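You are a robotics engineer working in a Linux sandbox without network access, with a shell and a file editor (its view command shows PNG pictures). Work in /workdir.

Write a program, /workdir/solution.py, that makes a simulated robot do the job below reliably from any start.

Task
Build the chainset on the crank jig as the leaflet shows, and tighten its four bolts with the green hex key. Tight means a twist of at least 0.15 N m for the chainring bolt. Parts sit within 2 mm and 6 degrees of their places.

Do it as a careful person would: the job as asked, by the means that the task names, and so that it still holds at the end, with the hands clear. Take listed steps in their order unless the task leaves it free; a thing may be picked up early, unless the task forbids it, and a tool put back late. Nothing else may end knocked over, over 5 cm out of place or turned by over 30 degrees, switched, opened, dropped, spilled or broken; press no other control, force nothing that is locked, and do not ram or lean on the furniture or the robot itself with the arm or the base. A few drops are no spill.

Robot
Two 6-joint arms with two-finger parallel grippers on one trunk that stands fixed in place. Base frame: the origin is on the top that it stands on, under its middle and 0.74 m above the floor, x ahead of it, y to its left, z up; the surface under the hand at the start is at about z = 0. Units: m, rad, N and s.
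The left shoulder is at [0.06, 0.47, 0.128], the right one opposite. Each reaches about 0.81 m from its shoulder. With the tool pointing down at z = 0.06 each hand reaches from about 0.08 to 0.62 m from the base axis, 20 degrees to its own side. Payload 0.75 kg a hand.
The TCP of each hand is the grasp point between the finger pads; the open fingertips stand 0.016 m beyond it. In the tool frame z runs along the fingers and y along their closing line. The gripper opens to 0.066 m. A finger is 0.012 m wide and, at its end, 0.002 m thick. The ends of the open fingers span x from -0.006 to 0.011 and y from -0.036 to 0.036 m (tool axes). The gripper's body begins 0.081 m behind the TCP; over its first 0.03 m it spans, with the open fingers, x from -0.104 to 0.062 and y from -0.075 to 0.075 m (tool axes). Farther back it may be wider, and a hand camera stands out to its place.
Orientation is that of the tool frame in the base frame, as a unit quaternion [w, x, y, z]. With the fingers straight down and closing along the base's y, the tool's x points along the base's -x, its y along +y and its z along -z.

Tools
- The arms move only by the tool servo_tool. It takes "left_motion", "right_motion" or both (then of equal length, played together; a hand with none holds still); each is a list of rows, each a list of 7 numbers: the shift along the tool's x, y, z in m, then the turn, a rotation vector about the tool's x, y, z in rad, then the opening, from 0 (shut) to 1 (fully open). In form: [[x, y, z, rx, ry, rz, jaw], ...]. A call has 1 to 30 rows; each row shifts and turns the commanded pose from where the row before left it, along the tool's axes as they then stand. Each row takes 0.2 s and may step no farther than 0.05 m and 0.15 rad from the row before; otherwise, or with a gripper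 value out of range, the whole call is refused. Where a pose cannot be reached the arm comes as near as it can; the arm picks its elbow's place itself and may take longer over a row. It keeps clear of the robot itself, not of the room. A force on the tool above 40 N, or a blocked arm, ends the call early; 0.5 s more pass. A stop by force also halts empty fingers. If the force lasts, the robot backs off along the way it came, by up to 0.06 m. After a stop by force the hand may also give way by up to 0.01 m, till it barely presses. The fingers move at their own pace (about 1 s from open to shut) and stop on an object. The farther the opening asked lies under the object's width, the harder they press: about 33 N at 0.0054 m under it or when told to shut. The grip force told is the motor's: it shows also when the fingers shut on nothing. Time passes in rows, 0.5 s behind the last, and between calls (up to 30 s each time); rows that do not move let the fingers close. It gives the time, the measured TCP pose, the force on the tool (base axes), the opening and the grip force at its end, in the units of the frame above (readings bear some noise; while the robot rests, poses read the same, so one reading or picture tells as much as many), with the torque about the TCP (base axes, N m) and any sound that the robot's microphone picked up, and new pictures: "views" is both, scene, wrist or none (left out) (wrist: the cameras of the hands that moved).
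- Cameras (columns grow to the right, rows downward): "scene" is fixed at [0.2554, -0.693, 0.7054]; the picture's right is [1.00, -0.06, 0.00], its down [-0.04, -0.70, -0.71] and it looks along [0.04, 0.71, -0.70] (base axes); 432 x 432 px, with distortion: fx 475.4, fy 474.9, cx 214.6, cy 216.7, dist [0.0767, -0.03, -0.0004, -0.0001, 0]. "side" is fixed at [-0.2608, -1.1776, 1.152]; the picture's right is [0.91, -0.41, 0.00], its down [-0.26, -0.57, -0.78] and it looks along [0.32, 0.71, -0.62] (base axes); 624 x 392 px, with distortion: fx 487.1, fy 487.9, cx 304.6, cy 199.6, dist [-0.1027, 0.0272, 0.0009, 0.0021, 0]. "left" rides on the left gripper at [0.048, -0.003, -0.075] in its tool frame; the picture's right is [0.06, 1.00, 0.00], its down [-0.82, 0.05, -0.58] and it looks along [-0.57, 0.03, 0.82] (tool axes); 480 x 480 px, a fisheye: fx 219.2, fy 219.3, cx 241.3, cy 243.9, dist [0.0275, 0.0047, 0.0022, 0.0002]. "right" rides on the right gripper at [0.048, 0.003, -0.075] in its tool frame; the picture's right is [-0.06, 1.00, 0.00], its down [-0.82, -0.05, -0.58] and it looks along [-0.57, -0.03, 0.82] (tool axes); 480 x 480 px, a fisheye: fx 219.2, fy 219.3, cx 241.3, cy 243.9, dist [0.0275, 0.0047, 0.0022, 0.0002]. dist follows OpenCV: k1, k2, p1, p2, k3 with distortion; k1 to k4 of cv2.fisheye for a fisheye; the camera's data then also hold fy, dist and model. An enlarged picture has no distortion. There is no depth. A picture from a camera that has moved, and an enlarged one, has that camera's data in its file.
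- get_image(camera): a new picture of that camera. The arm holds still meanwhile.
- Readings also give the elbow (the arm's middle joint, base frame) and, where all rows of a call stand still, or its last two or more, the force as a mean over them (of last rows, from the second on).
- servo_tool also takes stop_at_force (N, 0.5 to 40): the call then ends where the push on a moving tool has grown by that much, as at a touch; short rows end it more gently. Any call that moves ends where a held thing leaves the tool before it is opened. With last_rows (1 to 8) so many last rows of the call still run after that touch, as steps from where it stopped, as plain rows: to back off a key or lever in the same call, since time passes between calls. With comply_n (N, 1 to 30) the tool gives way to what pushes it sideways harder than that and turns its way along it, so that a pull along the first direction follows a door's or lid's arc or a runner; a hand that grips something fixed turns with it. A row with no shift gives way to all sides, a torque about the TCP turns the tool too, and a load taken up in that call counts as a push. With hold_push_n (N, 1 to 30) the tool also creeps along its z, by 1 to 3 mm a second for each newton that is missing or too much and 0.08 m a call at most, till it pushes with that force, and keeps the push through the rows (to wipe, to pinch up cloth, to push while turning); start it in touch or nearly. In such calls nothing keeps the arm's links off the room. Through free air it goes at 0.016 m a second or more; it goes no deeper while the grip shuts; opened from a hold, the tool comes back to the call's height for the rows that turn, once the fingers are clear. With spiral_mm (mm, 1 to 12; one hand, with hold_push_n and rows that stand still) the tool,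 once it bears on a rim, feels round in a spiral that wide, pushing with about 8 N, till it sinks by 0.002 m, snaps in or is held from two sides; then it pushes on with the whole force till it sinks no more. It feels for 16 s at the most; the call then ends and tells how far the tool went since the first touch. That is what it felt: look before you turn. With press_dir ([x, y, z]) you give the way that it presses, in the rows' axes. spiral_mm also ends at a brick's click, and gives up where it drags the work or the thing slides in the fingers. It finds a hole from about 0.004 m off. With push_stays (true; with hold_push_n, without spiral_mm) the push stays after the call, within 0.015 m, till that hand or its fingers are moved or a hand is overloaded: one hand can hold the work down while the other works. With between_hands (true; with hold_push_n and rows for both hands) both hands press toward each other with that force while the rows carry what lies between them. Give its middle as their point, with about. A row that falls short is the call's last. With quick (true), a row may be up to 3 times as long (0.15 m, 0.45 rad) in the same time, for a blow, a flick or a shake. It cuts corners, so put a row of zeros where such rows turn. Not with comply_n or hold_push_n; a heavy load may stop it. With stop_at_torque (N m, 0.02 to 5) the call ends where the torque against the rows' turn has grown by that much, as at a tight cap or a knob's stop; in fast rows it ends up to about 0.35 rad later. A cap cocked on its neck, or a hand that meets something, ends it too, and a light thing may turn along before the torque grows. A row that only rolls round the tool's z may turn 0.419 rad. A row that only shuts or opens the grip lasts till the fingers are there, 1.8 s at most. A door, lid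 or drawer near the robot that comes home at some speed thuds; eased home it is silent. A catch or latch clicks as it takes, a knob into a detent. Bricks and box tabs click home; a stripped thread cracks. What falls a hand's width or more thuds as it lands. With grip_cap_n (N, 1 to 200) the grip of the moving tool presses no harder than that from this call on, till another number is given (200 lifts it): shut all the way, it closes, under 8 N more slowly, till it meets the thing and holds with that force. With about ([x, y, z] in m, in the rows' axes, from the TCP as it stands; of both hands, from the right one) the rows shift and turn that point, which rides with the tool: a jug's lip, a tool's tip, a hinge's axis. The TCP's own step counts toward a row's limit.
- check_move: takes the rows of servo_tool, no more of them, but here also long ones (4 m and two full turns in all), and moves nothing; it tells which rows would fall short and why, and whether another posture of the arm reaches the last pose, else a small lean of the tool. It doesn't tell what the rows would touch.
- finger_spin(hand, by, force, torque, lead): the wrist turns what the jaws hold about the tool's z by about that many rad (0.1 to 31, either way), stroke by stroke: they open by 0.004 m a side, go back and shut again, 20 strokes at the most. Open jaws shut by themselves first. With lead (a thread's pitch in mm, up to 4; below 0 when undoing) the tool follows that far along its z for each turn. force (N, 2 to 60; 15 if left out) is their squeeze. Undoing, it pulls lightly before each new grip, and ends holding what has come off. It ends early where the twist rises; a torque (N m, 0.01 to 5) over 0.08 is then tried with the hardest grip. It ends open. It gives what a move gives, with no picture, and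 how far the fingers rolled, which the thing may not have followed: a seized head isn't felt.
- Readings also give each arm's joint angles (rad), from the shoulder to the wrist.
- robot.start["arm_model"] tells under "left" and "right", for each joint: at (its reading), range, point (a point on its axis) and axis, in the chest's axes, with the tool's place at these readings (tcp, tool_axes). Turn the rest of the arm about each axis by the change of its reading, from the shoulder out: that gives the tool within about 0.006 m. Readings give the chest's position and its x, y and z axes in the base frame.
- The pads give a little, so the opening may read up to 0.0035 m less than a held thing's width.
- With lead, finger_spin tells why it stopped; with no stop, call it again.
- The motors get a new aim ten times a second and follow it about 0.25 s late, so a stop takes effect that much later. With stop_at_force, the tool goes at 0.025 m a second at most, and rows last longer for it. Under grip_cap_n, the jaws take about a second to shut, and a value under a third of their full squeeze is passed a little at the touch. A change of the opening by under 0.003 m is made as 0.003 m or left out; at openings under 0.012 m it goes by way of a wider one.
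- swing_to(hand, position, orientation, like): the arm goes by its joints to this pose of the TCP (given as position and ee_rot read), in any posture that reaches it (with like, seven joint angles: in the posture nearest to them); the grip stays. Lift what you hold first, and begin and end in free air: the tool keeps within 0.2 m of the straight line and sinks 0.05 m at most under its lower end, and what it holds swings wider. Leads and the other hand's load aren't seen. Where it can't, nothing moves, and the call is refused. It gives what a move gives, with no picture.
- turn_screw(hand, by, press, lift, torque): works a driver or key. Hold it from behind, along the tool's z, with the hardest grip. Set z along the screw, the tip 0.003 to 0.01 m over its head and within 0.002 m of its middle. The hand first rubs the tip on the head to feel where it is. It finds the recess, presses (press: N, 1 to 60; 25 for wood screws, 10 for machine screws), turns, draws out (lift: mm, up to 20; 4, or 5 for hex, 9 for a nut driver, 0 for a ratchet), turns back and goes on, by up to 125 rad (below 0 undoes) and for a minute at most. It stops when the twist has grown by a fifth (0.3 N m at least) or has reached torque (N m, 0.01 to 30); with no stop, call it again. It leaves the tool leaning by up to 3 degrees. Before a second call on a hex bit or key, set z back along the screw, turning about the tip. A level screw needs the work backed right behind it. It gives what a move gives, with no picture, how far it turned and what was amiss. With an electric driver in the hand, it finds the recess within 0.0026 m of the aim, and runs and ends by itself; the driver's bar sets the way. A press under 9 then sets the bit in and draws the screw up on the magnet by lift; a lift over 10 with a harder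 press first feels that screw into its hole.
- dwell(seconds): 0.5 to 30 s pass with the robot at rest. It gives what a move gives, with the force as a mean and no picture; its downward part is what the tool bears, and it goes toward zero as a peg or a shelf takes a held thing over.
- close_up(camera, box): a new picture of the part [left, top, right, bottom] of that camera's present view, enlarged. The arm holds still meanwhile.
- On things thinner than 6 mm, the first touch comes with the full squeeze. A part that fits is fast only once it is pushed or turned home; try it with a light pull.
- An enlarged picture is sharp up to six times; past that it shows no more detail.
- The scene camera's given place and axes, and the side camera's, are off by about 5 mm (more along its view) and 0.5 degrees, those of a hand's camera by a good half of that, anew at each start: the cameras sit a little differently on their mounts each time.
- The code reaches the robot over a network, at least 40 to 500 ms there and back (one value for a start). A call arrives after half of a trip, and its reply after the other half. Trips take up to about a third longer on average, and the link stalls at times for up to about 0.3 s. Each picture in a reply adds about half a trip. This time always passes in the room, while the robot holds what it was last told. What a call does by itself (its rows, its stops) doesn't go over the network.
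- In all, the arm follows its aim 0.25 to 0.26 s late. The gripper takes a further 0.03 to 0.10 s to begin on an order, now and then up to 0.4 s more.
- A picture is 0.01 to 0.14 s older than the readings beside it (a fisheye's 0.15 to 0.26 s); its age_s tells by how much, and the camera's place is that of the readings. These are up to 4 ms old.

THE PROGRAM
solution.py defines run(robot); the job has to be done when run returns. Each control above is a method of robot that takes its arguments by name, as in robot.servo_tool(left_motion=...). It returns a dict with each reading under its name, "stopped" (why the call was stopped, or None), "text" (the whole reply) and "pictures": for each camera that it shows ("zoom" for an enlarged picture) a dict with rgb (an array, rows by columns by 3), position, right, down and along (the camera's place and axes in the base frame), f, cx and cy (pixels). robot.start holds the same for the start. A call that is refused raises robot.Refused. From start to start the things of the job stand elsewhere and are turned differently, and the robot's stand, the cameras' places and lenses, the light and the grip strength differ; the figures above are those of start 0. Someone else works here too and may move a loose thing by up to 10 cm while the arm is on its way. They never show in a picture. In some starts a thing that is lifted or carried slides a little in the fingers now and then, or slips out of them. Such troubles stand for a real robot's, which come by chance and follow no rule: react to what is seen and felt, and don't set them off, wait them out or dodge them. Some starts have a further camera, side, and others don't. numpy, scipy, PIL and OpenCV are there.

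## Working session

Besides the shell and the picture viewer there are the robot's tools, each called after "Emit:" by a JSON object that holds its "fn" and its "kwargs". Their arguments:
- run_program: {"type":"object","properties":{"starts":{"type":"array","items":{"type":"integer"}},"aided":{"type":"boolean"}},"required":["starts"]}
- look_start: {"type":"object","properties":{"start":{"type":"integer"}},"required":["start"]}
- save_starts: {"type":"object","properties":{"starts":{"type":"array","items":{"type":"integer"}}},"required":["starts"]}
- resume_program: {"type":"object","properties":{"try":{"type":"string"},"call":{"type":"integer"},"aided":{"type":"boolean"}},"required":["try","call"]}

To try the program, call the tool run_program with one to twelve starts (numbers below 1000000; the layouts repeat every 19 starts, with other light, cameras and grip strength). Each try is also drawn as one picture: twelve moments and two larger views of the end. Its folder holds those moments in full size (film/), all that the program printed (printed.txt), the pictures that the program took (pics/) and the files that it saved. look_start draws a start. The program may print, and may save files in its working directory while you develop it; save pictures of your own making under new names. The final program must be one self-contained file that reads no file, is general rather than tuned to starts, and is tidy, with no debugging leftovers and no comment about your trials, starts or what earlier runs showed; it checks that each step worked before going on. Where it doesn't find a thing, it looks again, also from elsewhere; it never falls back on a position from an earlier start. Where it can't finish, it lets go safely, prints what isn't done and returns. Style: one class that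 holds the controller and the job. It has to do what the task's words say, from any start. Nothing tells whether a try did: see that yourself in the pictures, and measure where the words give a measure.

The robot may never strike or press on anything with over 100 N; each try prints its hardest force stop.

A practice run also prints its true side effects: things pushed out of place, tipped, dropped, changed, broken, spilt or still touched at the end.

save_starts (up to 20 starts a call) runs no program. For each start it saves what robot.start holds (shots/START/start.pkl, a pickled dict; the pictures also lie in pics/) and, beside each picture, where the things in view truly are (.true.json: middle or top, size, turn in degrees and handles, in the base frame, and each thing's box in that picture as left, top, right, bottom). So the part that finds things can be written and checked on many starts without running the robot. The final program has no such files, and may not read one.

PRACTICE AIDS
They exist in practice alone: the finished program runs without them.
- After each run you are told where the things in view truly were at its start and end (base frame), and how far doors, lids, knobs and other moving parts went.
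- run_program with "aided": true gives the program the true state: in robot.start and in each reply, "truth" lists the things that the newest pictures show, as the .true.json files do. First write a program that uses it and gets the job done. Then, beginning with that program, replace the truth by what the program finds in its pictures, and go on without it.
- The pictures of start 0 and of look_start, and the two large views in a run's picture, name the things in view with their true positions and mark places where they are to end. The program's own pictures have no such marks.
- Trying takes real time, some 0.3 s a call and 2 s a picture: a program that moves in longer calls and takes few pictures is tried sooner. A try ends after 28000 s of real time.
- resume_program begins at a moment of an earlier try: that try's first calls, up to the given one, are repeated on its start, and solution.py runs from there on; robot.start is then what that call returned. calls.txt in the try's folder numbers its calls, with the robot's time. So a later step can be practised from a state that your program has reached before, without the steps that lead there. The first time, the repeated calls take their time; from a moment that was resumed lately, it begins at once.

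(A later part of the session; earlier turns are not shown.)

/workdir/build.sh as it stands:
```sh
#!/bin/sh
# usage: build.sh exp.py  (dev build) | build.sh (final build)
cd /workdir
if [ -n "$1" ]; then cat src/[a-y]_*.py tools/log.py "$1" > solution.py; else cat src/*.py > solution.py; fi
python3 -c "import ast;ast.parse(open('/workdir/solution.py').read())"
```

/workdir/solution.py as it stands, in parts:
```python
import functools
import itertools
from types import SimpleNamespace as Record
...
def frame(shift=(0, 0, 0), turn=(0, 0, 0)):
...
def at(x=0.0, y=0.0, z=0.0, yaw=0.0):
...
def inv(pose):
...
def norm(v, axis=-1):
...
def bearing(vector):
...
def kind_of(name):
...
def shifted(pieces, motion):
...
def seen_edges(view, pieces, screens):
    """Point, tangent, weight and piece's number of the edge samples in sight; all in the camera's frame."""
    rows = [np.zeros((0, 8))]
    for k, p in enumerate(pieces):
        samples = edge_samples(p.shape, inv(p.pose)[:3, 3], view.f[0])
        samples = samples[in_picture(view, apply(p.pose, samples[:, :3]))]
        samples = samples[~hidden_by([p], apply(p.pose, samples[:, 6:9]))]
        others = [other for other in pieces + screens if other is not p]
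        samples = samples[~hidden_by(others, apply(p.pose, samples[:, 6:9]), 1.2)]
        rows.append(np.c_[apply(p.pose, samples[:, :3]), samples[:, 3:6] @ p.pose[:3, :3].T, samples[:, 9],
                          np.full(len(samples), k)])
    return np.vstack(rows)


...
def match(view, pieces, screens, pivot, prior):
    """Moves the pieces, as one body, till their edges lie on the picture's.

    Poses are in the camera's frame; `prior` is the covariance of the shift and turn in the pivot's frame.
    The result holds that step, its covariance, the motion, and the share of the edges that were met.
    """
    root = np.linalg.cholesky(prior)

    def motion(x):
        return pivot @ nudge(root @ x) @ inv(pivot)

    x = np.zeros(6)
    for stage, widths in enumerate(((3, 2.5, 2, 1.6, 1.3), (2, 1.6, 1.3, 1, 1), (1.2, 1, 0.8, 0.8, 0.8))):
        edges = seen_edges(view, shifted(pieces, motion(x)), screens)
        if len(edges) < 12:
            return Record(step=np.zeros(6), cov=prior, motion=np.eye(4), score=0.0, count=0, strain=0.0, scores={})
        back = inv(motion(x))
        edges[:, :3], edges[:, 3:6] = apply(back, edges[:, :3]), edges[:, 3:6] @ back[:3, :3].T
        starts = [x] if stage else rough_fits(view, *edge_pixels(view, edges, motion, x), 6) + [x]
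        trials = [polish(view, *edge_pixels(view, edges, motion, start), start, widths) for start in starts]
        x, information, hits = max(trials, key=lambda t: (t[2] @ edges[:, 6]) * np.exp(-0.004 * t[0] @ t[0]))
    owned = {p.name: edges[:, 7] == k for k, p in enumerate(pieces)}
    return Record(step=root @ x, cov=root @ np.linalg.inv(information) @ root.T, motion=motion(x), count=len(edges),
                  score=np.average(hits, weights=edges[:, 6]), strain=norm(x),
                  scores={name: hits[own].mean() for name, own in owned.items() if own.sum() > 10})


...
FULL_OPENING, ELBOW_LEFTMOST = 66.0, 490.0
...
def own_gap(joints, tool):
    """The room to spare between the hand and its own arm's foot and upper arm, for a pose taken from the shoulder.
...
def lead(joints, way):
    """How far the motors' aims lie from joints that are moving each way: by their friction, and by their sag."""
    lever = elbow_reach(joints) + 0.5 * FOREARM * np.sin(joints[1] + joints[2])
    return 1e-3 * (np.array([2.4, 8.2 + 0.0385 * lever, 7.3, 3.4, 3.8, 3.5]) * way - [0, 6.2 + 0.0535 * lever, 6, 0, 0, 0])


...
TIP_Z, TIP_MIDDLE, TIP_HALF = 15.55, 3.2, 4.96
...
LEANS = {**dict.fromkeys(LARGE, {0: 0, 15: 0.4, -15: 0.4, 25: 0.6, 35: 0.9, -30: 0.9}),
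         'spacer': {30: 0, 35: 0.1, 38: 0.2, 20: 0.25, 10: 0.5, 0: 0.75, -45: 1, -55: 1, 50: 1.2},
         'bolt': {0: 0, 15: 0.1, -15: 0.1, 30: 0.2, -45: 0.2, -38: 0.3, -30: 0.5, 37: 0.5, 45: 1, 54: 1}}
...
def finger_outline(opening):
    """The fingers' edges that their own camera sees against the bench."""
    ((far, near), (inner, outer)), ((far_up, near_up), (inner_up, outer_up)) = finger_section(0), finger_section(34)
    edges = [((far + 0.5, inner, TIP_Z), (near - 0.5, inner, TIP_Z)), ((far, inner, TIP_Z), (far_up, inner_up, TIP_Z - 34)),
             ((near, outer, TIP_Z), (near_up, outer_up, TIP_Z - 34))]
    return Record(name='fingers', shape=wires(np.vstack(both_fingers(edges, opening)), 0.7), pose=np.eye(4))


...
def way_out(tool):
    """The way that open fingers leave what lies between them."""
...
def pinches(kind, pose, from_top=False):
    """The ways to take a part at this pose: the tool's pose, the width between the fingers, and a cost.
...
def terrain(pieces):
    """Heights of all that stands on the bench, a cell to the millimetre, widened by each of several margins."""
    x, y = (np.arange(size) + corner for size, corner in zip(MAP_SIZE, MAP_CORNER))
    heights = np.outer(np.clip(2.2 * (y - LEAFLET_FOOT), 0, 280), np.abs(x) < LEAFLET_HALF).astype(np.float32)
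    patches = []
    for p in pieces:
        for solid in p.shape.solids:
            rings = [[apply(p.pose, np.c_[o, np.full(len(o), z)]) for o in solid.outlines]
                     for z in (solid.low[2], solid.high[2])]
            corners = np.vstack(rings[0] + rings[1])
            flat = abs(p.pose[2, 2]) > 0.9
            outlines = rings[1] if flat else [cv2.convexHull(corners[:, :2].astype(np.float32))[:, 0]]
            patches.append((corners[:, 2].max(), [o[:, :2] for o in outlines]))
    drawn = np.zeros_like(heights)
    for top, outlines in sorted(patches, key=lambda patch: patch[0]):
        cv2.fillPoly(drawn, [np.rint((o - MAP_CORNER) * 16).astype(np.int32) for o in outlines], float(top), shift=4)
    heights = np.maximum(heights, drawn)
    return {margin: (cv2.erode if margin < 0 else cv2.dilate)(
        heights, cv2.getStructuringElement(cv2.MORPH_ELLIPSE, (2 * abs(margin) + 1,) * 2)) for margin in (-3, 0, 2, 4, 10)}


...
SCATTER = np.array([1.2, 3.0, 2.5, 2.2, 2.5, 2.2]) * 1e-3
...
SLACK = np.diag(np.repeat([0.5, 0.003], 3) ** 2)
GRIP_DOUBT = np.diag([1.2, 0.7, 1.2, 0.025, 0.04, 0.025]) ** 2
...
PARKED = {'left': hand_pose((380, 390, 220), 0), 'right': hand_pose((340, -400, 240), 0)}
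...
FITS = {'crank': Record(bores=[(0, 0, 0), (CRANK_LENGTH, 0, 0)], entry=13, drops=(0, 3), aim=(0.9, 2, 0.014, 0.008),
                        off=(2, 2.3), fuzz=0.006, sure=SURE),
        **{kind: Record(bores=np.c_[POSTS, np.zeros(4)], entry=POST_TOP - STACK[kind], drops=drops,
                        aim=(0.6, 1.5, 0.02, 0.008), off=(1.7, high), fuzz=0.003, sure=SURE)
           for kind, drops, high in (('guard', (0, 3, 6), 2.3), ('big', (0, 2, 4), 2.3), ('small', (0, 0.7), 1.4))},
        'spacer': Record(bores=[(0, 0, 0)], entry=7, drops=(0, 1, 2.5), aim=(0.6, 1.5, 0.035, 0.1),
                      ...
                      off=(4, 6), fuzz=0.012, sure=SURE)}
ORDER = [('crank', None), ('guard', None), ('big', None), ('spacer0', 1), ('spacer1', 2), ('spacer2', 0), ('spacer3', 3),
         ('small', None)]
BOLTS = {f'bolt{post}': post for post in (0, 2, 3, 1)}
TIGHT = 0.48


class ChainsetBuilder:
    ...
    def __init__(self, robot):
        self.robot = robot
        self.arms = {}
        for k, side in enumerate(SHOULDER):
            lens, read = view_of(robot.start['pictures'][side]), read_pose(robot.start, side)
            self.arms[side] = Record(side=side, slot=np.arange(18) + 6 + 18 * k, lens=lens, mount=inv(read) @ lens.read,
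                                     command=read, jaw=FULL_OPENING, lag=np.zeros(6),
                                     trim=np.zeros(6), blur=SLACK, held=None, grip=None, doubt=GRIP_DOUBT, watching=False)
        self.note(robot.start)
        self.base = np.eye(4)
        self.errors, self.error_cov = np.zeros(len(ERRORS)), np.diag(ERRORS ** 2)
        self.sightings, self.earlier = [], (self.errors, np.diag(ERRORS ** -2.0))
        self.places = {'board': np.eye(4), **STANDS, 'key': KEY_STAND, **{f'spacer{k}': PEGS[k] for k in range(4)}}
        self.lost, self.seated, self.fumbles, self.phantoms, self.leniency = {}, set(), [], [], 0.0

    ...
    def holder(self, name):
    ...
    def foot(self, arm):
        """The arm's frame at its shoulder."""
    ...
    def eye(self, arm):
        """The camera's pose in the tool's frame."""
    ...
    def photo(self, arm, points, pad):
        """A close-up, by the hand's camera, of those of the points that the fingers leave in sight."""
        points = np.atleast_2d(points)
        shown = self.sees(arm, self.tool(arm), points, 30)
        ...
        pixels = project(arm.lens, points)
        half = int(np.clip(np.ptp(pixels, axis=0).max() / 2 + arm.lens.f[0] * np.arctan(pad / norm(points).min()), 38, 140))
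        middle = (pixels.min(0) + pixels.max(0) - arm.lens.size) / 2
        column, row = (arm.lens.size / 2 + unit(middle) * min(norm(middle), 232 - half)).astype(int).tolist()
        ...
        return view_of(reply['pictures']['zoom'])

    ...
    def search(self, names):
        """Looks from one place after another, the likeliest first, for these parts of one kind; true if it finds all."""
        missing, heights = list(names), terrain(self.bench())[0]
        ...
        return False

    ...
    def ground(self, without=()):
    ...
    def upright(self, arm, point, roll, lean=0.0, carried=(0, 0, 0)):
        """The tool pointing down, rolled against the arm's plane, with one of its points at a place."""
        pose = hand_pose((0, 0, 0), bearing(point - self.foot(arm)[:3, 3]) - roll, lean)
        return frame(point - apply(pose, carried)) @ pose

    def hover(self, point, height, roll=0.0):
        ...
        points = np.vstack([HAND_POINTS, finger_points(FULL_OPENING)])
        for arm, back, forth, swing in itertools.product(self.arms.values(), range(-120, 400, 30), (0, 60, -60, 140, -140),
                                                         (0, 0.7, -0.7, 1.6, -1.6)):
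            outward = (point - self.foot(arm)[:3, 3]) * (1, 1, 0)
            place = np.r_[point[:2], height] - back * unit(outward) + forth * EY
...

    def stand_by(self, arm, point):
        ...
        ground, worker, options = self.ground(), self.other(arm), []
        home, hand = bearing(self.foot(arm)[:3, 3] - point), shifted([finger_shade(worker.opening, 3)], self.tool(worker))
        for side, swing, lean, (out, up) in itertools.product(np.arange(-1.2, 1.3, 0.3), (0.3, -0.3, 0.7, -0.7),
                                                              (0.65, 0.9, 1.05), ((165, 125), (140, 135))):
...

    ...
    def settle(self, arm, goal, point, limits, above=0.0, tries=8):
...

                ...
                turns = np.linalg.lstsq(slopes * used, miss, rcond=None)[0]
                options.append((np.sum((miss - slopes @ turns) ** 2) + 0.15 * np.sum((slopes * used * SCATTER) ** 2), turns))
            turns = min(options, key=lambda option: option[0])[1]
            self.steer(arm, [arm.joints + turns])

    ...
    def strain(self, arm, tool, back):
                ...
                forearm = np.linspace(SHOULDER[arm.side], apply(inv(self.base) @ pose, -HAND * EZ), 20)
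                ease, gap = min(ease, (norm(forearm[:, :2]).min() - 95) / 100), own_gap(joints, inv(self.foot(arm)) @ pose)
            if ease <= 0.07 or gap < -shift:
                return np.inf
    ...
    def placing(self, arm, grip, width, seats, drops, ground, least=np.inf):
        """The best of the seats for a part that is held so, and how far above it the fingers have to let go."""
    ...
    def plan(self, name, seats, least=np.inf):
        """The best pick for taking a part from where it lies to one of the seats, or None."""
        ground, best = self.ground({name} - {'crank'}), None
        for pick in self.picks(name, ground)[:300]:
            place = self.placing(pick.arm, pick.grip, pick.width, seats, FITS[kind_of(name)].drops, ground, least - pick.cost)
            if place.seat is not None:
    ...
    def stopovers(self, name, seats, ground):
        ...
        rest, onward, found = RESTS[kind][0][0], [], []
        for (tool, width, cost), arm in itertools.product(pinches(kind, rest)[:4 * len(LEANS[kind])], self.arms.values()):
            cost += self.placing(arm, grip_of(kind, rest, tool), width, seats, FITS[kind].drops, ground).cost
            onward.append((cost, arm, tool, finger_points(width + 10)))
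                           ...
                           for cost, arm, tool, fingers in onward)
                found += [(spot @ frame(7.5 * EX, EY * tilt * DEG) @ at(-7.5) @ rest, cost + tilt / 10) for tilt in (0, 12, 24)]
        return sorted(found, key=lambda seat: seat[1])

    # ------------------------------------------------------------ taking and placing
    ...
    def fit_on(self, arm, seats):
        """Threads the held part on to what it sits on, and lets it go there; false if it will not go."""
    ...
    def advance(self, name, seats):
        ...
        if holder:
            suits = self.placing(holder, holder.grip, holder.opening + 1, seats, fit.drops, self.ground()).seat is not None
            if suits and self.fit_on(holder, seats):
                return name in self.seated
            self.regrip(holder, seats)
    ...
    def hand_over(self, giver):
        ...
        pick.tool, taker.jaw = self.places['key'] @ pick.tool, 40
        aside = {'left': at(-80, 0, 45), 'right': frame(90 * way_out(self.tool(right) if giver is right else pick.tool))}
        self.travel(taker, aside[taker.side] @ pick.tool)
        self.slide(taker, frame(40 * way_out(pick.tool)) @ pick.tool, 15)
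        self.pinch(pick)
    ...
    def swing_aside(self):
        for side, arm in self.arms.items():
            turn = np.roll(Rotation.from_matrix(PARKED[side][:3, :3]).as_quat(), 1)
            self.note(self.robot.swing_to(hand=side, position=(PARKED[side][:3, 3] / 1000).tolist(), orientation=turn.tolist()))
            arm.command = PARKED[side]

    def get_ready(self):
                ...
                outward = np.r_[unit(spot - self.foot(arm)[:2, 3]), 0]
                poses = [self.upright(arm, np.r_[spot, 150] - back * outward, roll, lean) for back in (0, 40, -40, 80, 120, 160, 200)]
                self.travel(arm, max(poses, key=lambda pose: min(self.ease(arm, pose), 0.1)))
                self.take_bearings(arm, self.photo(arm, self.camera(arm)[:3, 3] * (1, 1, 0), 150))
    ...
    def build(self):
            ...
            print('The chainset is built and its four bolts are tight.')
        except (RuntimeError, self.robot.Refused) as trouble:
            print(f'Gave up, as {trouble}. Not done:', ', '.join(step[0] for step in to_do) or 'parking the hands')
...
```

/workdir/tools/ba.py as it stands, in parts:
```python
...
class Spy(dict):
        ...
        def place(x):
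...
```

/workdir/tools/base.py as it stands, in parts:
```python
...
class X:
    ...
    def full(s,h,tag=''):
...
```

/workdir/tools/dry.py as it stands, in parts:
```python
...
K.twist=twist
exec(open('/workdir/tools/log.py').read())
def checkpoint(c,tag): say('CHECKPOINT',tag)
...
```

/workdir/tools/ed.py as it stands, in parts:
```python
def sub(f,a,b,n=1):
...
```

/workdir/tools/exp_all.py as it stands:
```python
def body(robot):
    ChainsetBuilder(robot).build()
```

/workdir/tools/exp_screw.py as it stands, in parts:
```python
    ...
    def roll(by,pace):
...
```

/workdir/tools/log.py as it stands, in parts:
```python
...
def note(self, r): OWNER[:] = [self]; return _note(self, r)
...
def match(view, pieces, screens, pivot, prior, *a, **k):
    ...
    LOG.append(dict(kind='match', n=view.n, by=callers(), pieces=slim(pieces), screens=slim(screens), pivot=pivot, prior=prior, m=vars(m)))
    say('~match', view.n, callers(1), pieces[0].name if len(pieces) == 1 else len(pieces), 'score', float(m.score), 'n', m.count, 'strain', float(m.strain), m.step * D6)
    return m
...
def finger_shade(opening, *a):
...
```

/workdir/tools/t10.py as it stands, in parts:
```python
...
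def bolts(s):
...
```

```bash
cd /workdir && cat tools/ed.py && python3 - <<'E'
exec(open('/workdir/tools/ed.py').read())
sub(A,'import functools\n','''"""Builds the chainset on the crank jig and tightens its four bolts with the green hex key.

The order is the leaflet's: crank, guard, big ring, four spacers, small ring, four bolts.
Parts are found, and checked in the fingers and in their seats, by fitting their outlines to the hands' pictures.
The same pictures tell how the arms' readings err, so that the hands can be aimed to a fraction of a millimetre.
"""
import functools
''')
sub(C,"motion=np.eye(4), score=0.0, count=0, strain=0.0, scores={})","motion=np.eye(4), score=0.0, count=0)")
sub(C,"""    owned = {p.name: edges[:, 7] == k for k, p in enumerate(pieces)}
""","")
sub(C,"""score=np.average(hits, weights=edges[:, 6]), strain=norm(x),
                  scores={name: hits[own].mean() for name, own in owned.items() if own.sum() > 10})""","score=np.average(hits, weights=edges[:, 6]))")
sub(D,"""    return 1e-3 * (np.array([2.4, 8.2 + 0.0385 * lever, 7.3, 3.4, 3.8, 3.5]) * way - [0, 6.2 + 0.0535 * lever, 6, 0, 0, 0])
""","""    friction = np.array([2.4, 8.2 + 0.0385 * lever, 7.3, 3.4, 3.8, 3.5])
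    return 1e-3 * (friction * way - [0, 6.2 + 0.0535 * lever, 6, 0, 0, 0])
""")
sub(D,"""    edges = [((far + 0.5, inner, TIP_Z), (near - 0.5, inner, TIP_Z)), ((far, inner, TIP_Z), (far_up, inner_up, TIP_Z - 34)),
""","""    edges = [((far + 0.5, inner, TIP_Z), (near - 0.5, inner, TIP_Z)),
             ((far, inner, TIP_Z), (far_up, inner_up, TIP_Z - 34)),
""")
sub(D,"""    return {margin: (cv2.erode if margin < 0 else cv2.dilate)(
        heights, cv2.getStructuringElement(cv2.MORPH_ELLIPSE, (2 * abs(margin) + 1,) * 2)) for margin in (-3, 0, 2, 4, 10)}
""","""    discs = {margin: cv2.getStructuringElement(cv2.MORPH_ELLIPSE, (2 * abs(margin) + 1,) * 2)
             for margin in (-3, 0, 2, 4, 10)}
    return {margin: (cv2.erode if margin < 0 else cv2.dilate)(heights, disc) for margin, disc in discs.items()}
""")
sub(E,"""ORDER = [('crank', None), ('guard', None), ('big', None), ('spacer0', 1), ('spacer1', 2), ('spacer2', 0), ('spacer3', 3),
         ('small', None)]
BOLTS = {f'bolt{post}': post for post in (0, 2, 3, 1)}
TIGHT = 0.48
""","""# The parts in the leaflet's order, each with the post that it goes on.
ORDER = [('crank', None), ('guard', None), ('big', None),
         ('spacer0', 1), ('spacer1', 2), ('spacer2', 0), ('spacer3', 3), ('small', None)]
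BOLTS = {f'bolt{post}': post for post in (0, 2, 3, 1)}
# The twist (N m) to be read at a tight bolt: what is asked for, the wrist's friction, and a margin.
TIGHT = 0.48
""")
sub(E,"""                                     command=read, jaw=FULL_OPENING, lag=np.zeros(6),
                                     trim=np.zeros(6), blur=SLACK, held=None, grip=None, doubt=GRIP_DOUBT, watching=False)
""","""                                     command=read, jaw=FULL_OPENING, lag=np.zeros(6), trim=np.zeros(6), blur=SLACK,
                                     held=None, grip=None, doubt=GRIP_DOUBT, watching=False)
""")
sub(F,"""        half = int(np.clip(np.ptp(pixels, axis=0).max() / 2 + arm.lens.f[0] * np.arctan(pad / norm(points).min()), 38, 140))
""","""        border = arm.lens.f[0] * np.arctan(pad / norm(points).min())
        half = int(np.clip(np.ptp(pixels, axis=0).max() / 2 + border, 38, 140))
""")
sub(F,"Looks from one place after another, the likeliest first, for these parts of one kind; true if it finds all.","Looks from place after place, the likeliest first, for these parts of one kind; true if it finds all.")
sub(G,"""        for arm, back, forth, swing in itertools.product(self.arms.values(), range(-120, 400, 30), (0, 60, -60, 140, -140),
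                                                         (0, 0.7, -0.7, 1.6, -1.6)):
""","""        for arm, back, forth, swing in itertools.product(self.arms.values(), range(-120, 400, 30),
                                                         (0, 60, -60, 140, -140), (0, 0.7, -0.7, 1.6, -1.6)):
""")
sub(G,"""        home, hand = bearing(self.foot(arm)[:3, 3] - point), shifted([finger_shade(worker.opening, 3)], self.tool(worker))
""","""        home = bearing(self.foot(arm)[:3, 3] - point)
        hand = shifted([finger_shade(worker.opening, 3)], self.tool(worker))
""")
sub(G,"""                options.append((np.sum((miss - slopes @ turns) ** 2) + 0.15 * np.sum((slopes * used * SCATTER) ** 2), turns))
""","""                cost = np.sum((miss - slopes @ turns) ** 2) + 0.15 * np.sum((slopes * used * SCATTER) ** 2)
                options.append((cost, turns))
""")
sub(H,"""                ease, gap = min(ease, (norm(forearm[:, :2]).min() - 95) / 100), own_gap(joints, inv(self.foot(arm)) @ pose)
""","""                ease = min(ease, (norm(forearm[:, :2]).min() - 95) / 100)
                gap = own_gap(joints, inv(self.foot(arm)) @ pose)
""")
sub(H,"""        ground, best = self.ground({name} - {'crank'}), None
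""","""        ground, drops, best = self.ground({name} - {'crank'}), FITS[kind_of(name)].drops, None
""")
sub(H,"seats, FITS[kind_of(name)].drops, ground, least - pick.cost)","seats, drops, ground, least - pick.cost)")
sub(H,"""        for (tool, width, cost), arm in itertools.product(pinches(kind, rest)[:4 * len(LEANS[kind])], self.arms.values()):
""","""        ways = pinches(kind, rest)[:4 * len(LEANS[kind])]
        for (tool, width, cost), arm in itertools.product(ways, self.arms.values()):
""")
sub(H,"""@ at(-7.5) @ rest, cost + tilt / 10) for tilt in (0, 12, 24)]
""","""@ at(-7.5) @ rest, cost + tilt / 10)
                          for tilt in (0, 12, 24)]
""")
sub(H,"""            suits = self.placing(holder, holder.grip, holder.opening + 1, seats, fit.drops, self.ground()).seat is not None
            if suits and self.fit_on(holder, seats):
""","""            place = self.placing(holder, holder.grip, holder.opening + 1, seats, fit.drops, self.ground())
            if place.seat is not None and self.fit_on(holder, seats):
""")
sub(I,"""        aside = {'left': at(-80, 0, 45), 'right': frame(90 * way_out(self.tool(right) if giver is right else pick.tool))}
""","""        aside = {'left': at(-80, 0, 45),
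                 'right': frame(90 * way_out(self.tool(right) if giver is right else pick.tool))}
""")
sub(J,"""            turn = np.roll(Rotation.from_matrix(PARKED[side][:3, :3]).as_quat(), 1)
            self.note(self.robot.swing_to(hand=side, position=(PARKED[side][:3, 3] / 1000).tolist(), orientation=turn.tolist()))
""","""            place, turn = PARKED[side][:3, 3] / 1000, np.roll(Rotation.from_matrix(PARKED[side][:3, :3]).as_quat(), 1)
            self.note(self.robot.swing_to(hand=side, position=place.tolist(), orientation=turn.tolist()))
""")
sub(J,"""roll, lean) for back in (0, 40, -40, 80, 120, 160, 200)]
""","""roll, lean)
                         for back in (0, 40, -40, 80, 120, 160, 200)]
""")
sub(J,"except (RuntimeError, self.robot.Refused) as trouble:","except (RuntimeError, ValueError, self.robot.Refused) as trouble:")
sub('/workdir/tools/log.py',", 'strain', float(m.strain)","")
E
./build.sh && awk 'length>120{print FILENAME":"FNR": "$0}' solution.py; wc solution.py
# blank-line hygiene across the joined files
python3 - <<'E'
import re
L=open('/workdir/solution.py').read().split('\n')
for i,l in enumerate(L):
    if re.match(r'\s*# -----',l):
        k=0
        while L[i-1-k]=='':k+=1
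        print(i+1,k,l.strip()[-30:])
E
```

```text
def sub(f,a,b,n=1):
    s=open(f).read(); assert s.count(a)>=1,(f,a); open(f,'w').write(s.replace(a,b) if n==0 else s.replace(a,b,n))
def cut(f,a,b,new):
    s=open(f).read(); i=s.index(a); j=s.index(b,i) if b else len(s); open(f,'w').write(s[:i]+new+s[j:])
A,B,C,D,E,F,G,H,I,J=[f'/workdir/src/{n}.py' for n in 'a_geom b_parts c_vision d_arm e_core f_look g_move h_handle i_bolts j_job'.split()]
  2077  13825 112269 solution.py
23 2 ------------------------ poses
90 2 ----------------------- shapes
222 2 ---------------------- the kit
391 2 --------------------- pictures
669 2 ------------------------- arms
783 2 -- hands (in the tool's frame)
866 2 ------------ room on the bench
916 2 ------------- the robot's ways
976 1 ---- where the hands truly are
1058 1 ---------------------- looking
1336 1 ----------------------- moving
1555 2 --------------------- planning
1632 1 ----------- taking and placing
1835 1 ---------------- bolts and key
1994 1 ---------------------- the job
```

```bash
cd /workdir && grep -n "seen_edges\|\[:, 7\]" src/*.py tools/*.py | head -20; python3 - <<'E'
exec(open('/workdir/tools/ed.py').read())
s=open(G).read().rstrip('\n')+'\n\n'; open(G,'w').write(s)
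sub(C,'''Point, tangent, weight and piece's number of the edge samples in sight; all in the camera's frame."""
    rows = [np.zeros((0, 8))]
    for k, p in enumerate(pieces):''','''Point, tangent and weight of the edge samples in sight; all in the camera's frame."""
    rows = [np.zeros((0, 7))]
    for p in pieces:''')
sub(C,'''samples[:, 9],
                          np.full(len(samples), k)])''','''samples[:, 9]])''')
E
export OMP_NUM_THREADS=1; cp tools/exp_all.py exp.py; ./build.sh exp.py; (time python3 tools/dry.py 3) 2>&1 | tail -8; ./build.sh; tail -25 solution.py
```

```text
src/c_vision.py:67:def seen_edges(view, pieces, screens):
src/c_vision.py:171:        edges = seen_edges(view, shifted(pieces, motion(x)), screens)
tools/ba.py:26:        s,o=seen_edges(v,allp,place(r.x),W); px,nr,sl=edge_pixels(v,s,o,place,r.x); Jc=np.einsum('ni,nij->nj',nr,sl)
tools/ba1.py:35:        E=seen_edges(v,ps,hands); px,nr,sl,w=edge_pixels(v,E,nudge,np.zeros(6))
tools/c_vision_old.py:45:def seen_edges(view, parts, poses, wanted):
tools/c_vision_old.py:148:        samples, owners = seen_edges(view, parts, place(x), wanted)
tools/dev.py:8:    s=seen_edges(view,pieces,screens)
tools/rep.py:12:    s=seen_edges(view,pieces,screens)
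    [220 572s] WARN right {'fing': -3.65} steer<steer<sink<pinch<pinch<take<advance
    [301 810s] WARN right {'fing': -25.43} steer<steer<slide<pinch<pinch<take<fetch_key
    [302 812s] WARN right {'fing': -28.68} steer<steer<slide<pinch<pinch<take<fetch_key
    warns 7

real	0m55.018s
user	0m51.022s
sys	0m3.136s
    def stand_clear(self):
        """Sets down whatever is still held, and takes both hands away."""
        for arm in sorted(self.arms.values(), key=lambda arm: bool(arm.held)):
            if arm.held:
                self.lay_down(arm, [])
            self.park(arm)
        return True

    def build(self):
        to_do = self.steps()
        try:
            self.get_ready()
            try:
                while to_do:
                    self.persist(*to_do[0][1:])
                    to_do.pop(0)
            finally:
                self.persist(self.stand_clear)
            print('The chainset is built and its four bolts are tight.')
        except (RuntimeError, ValueError, self.robot.Refused) as trouble:
            print(f'Gave up, as {trouble}. Not done:', ', '.join(step[0] for step in to_do) or 'parking the hands')


def run(robot):
    ChainsetBuilder(robot).build()
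```

```bash
cd /workdir && ./build.sh && cp solution.py keep/solution_v1.py && rm -rf keep/src_v1 && cp -r src keep/src_v1 && md5sum solution.py
```

```text
515683844fde6a06c32b649ddf43953c  solution.py
```

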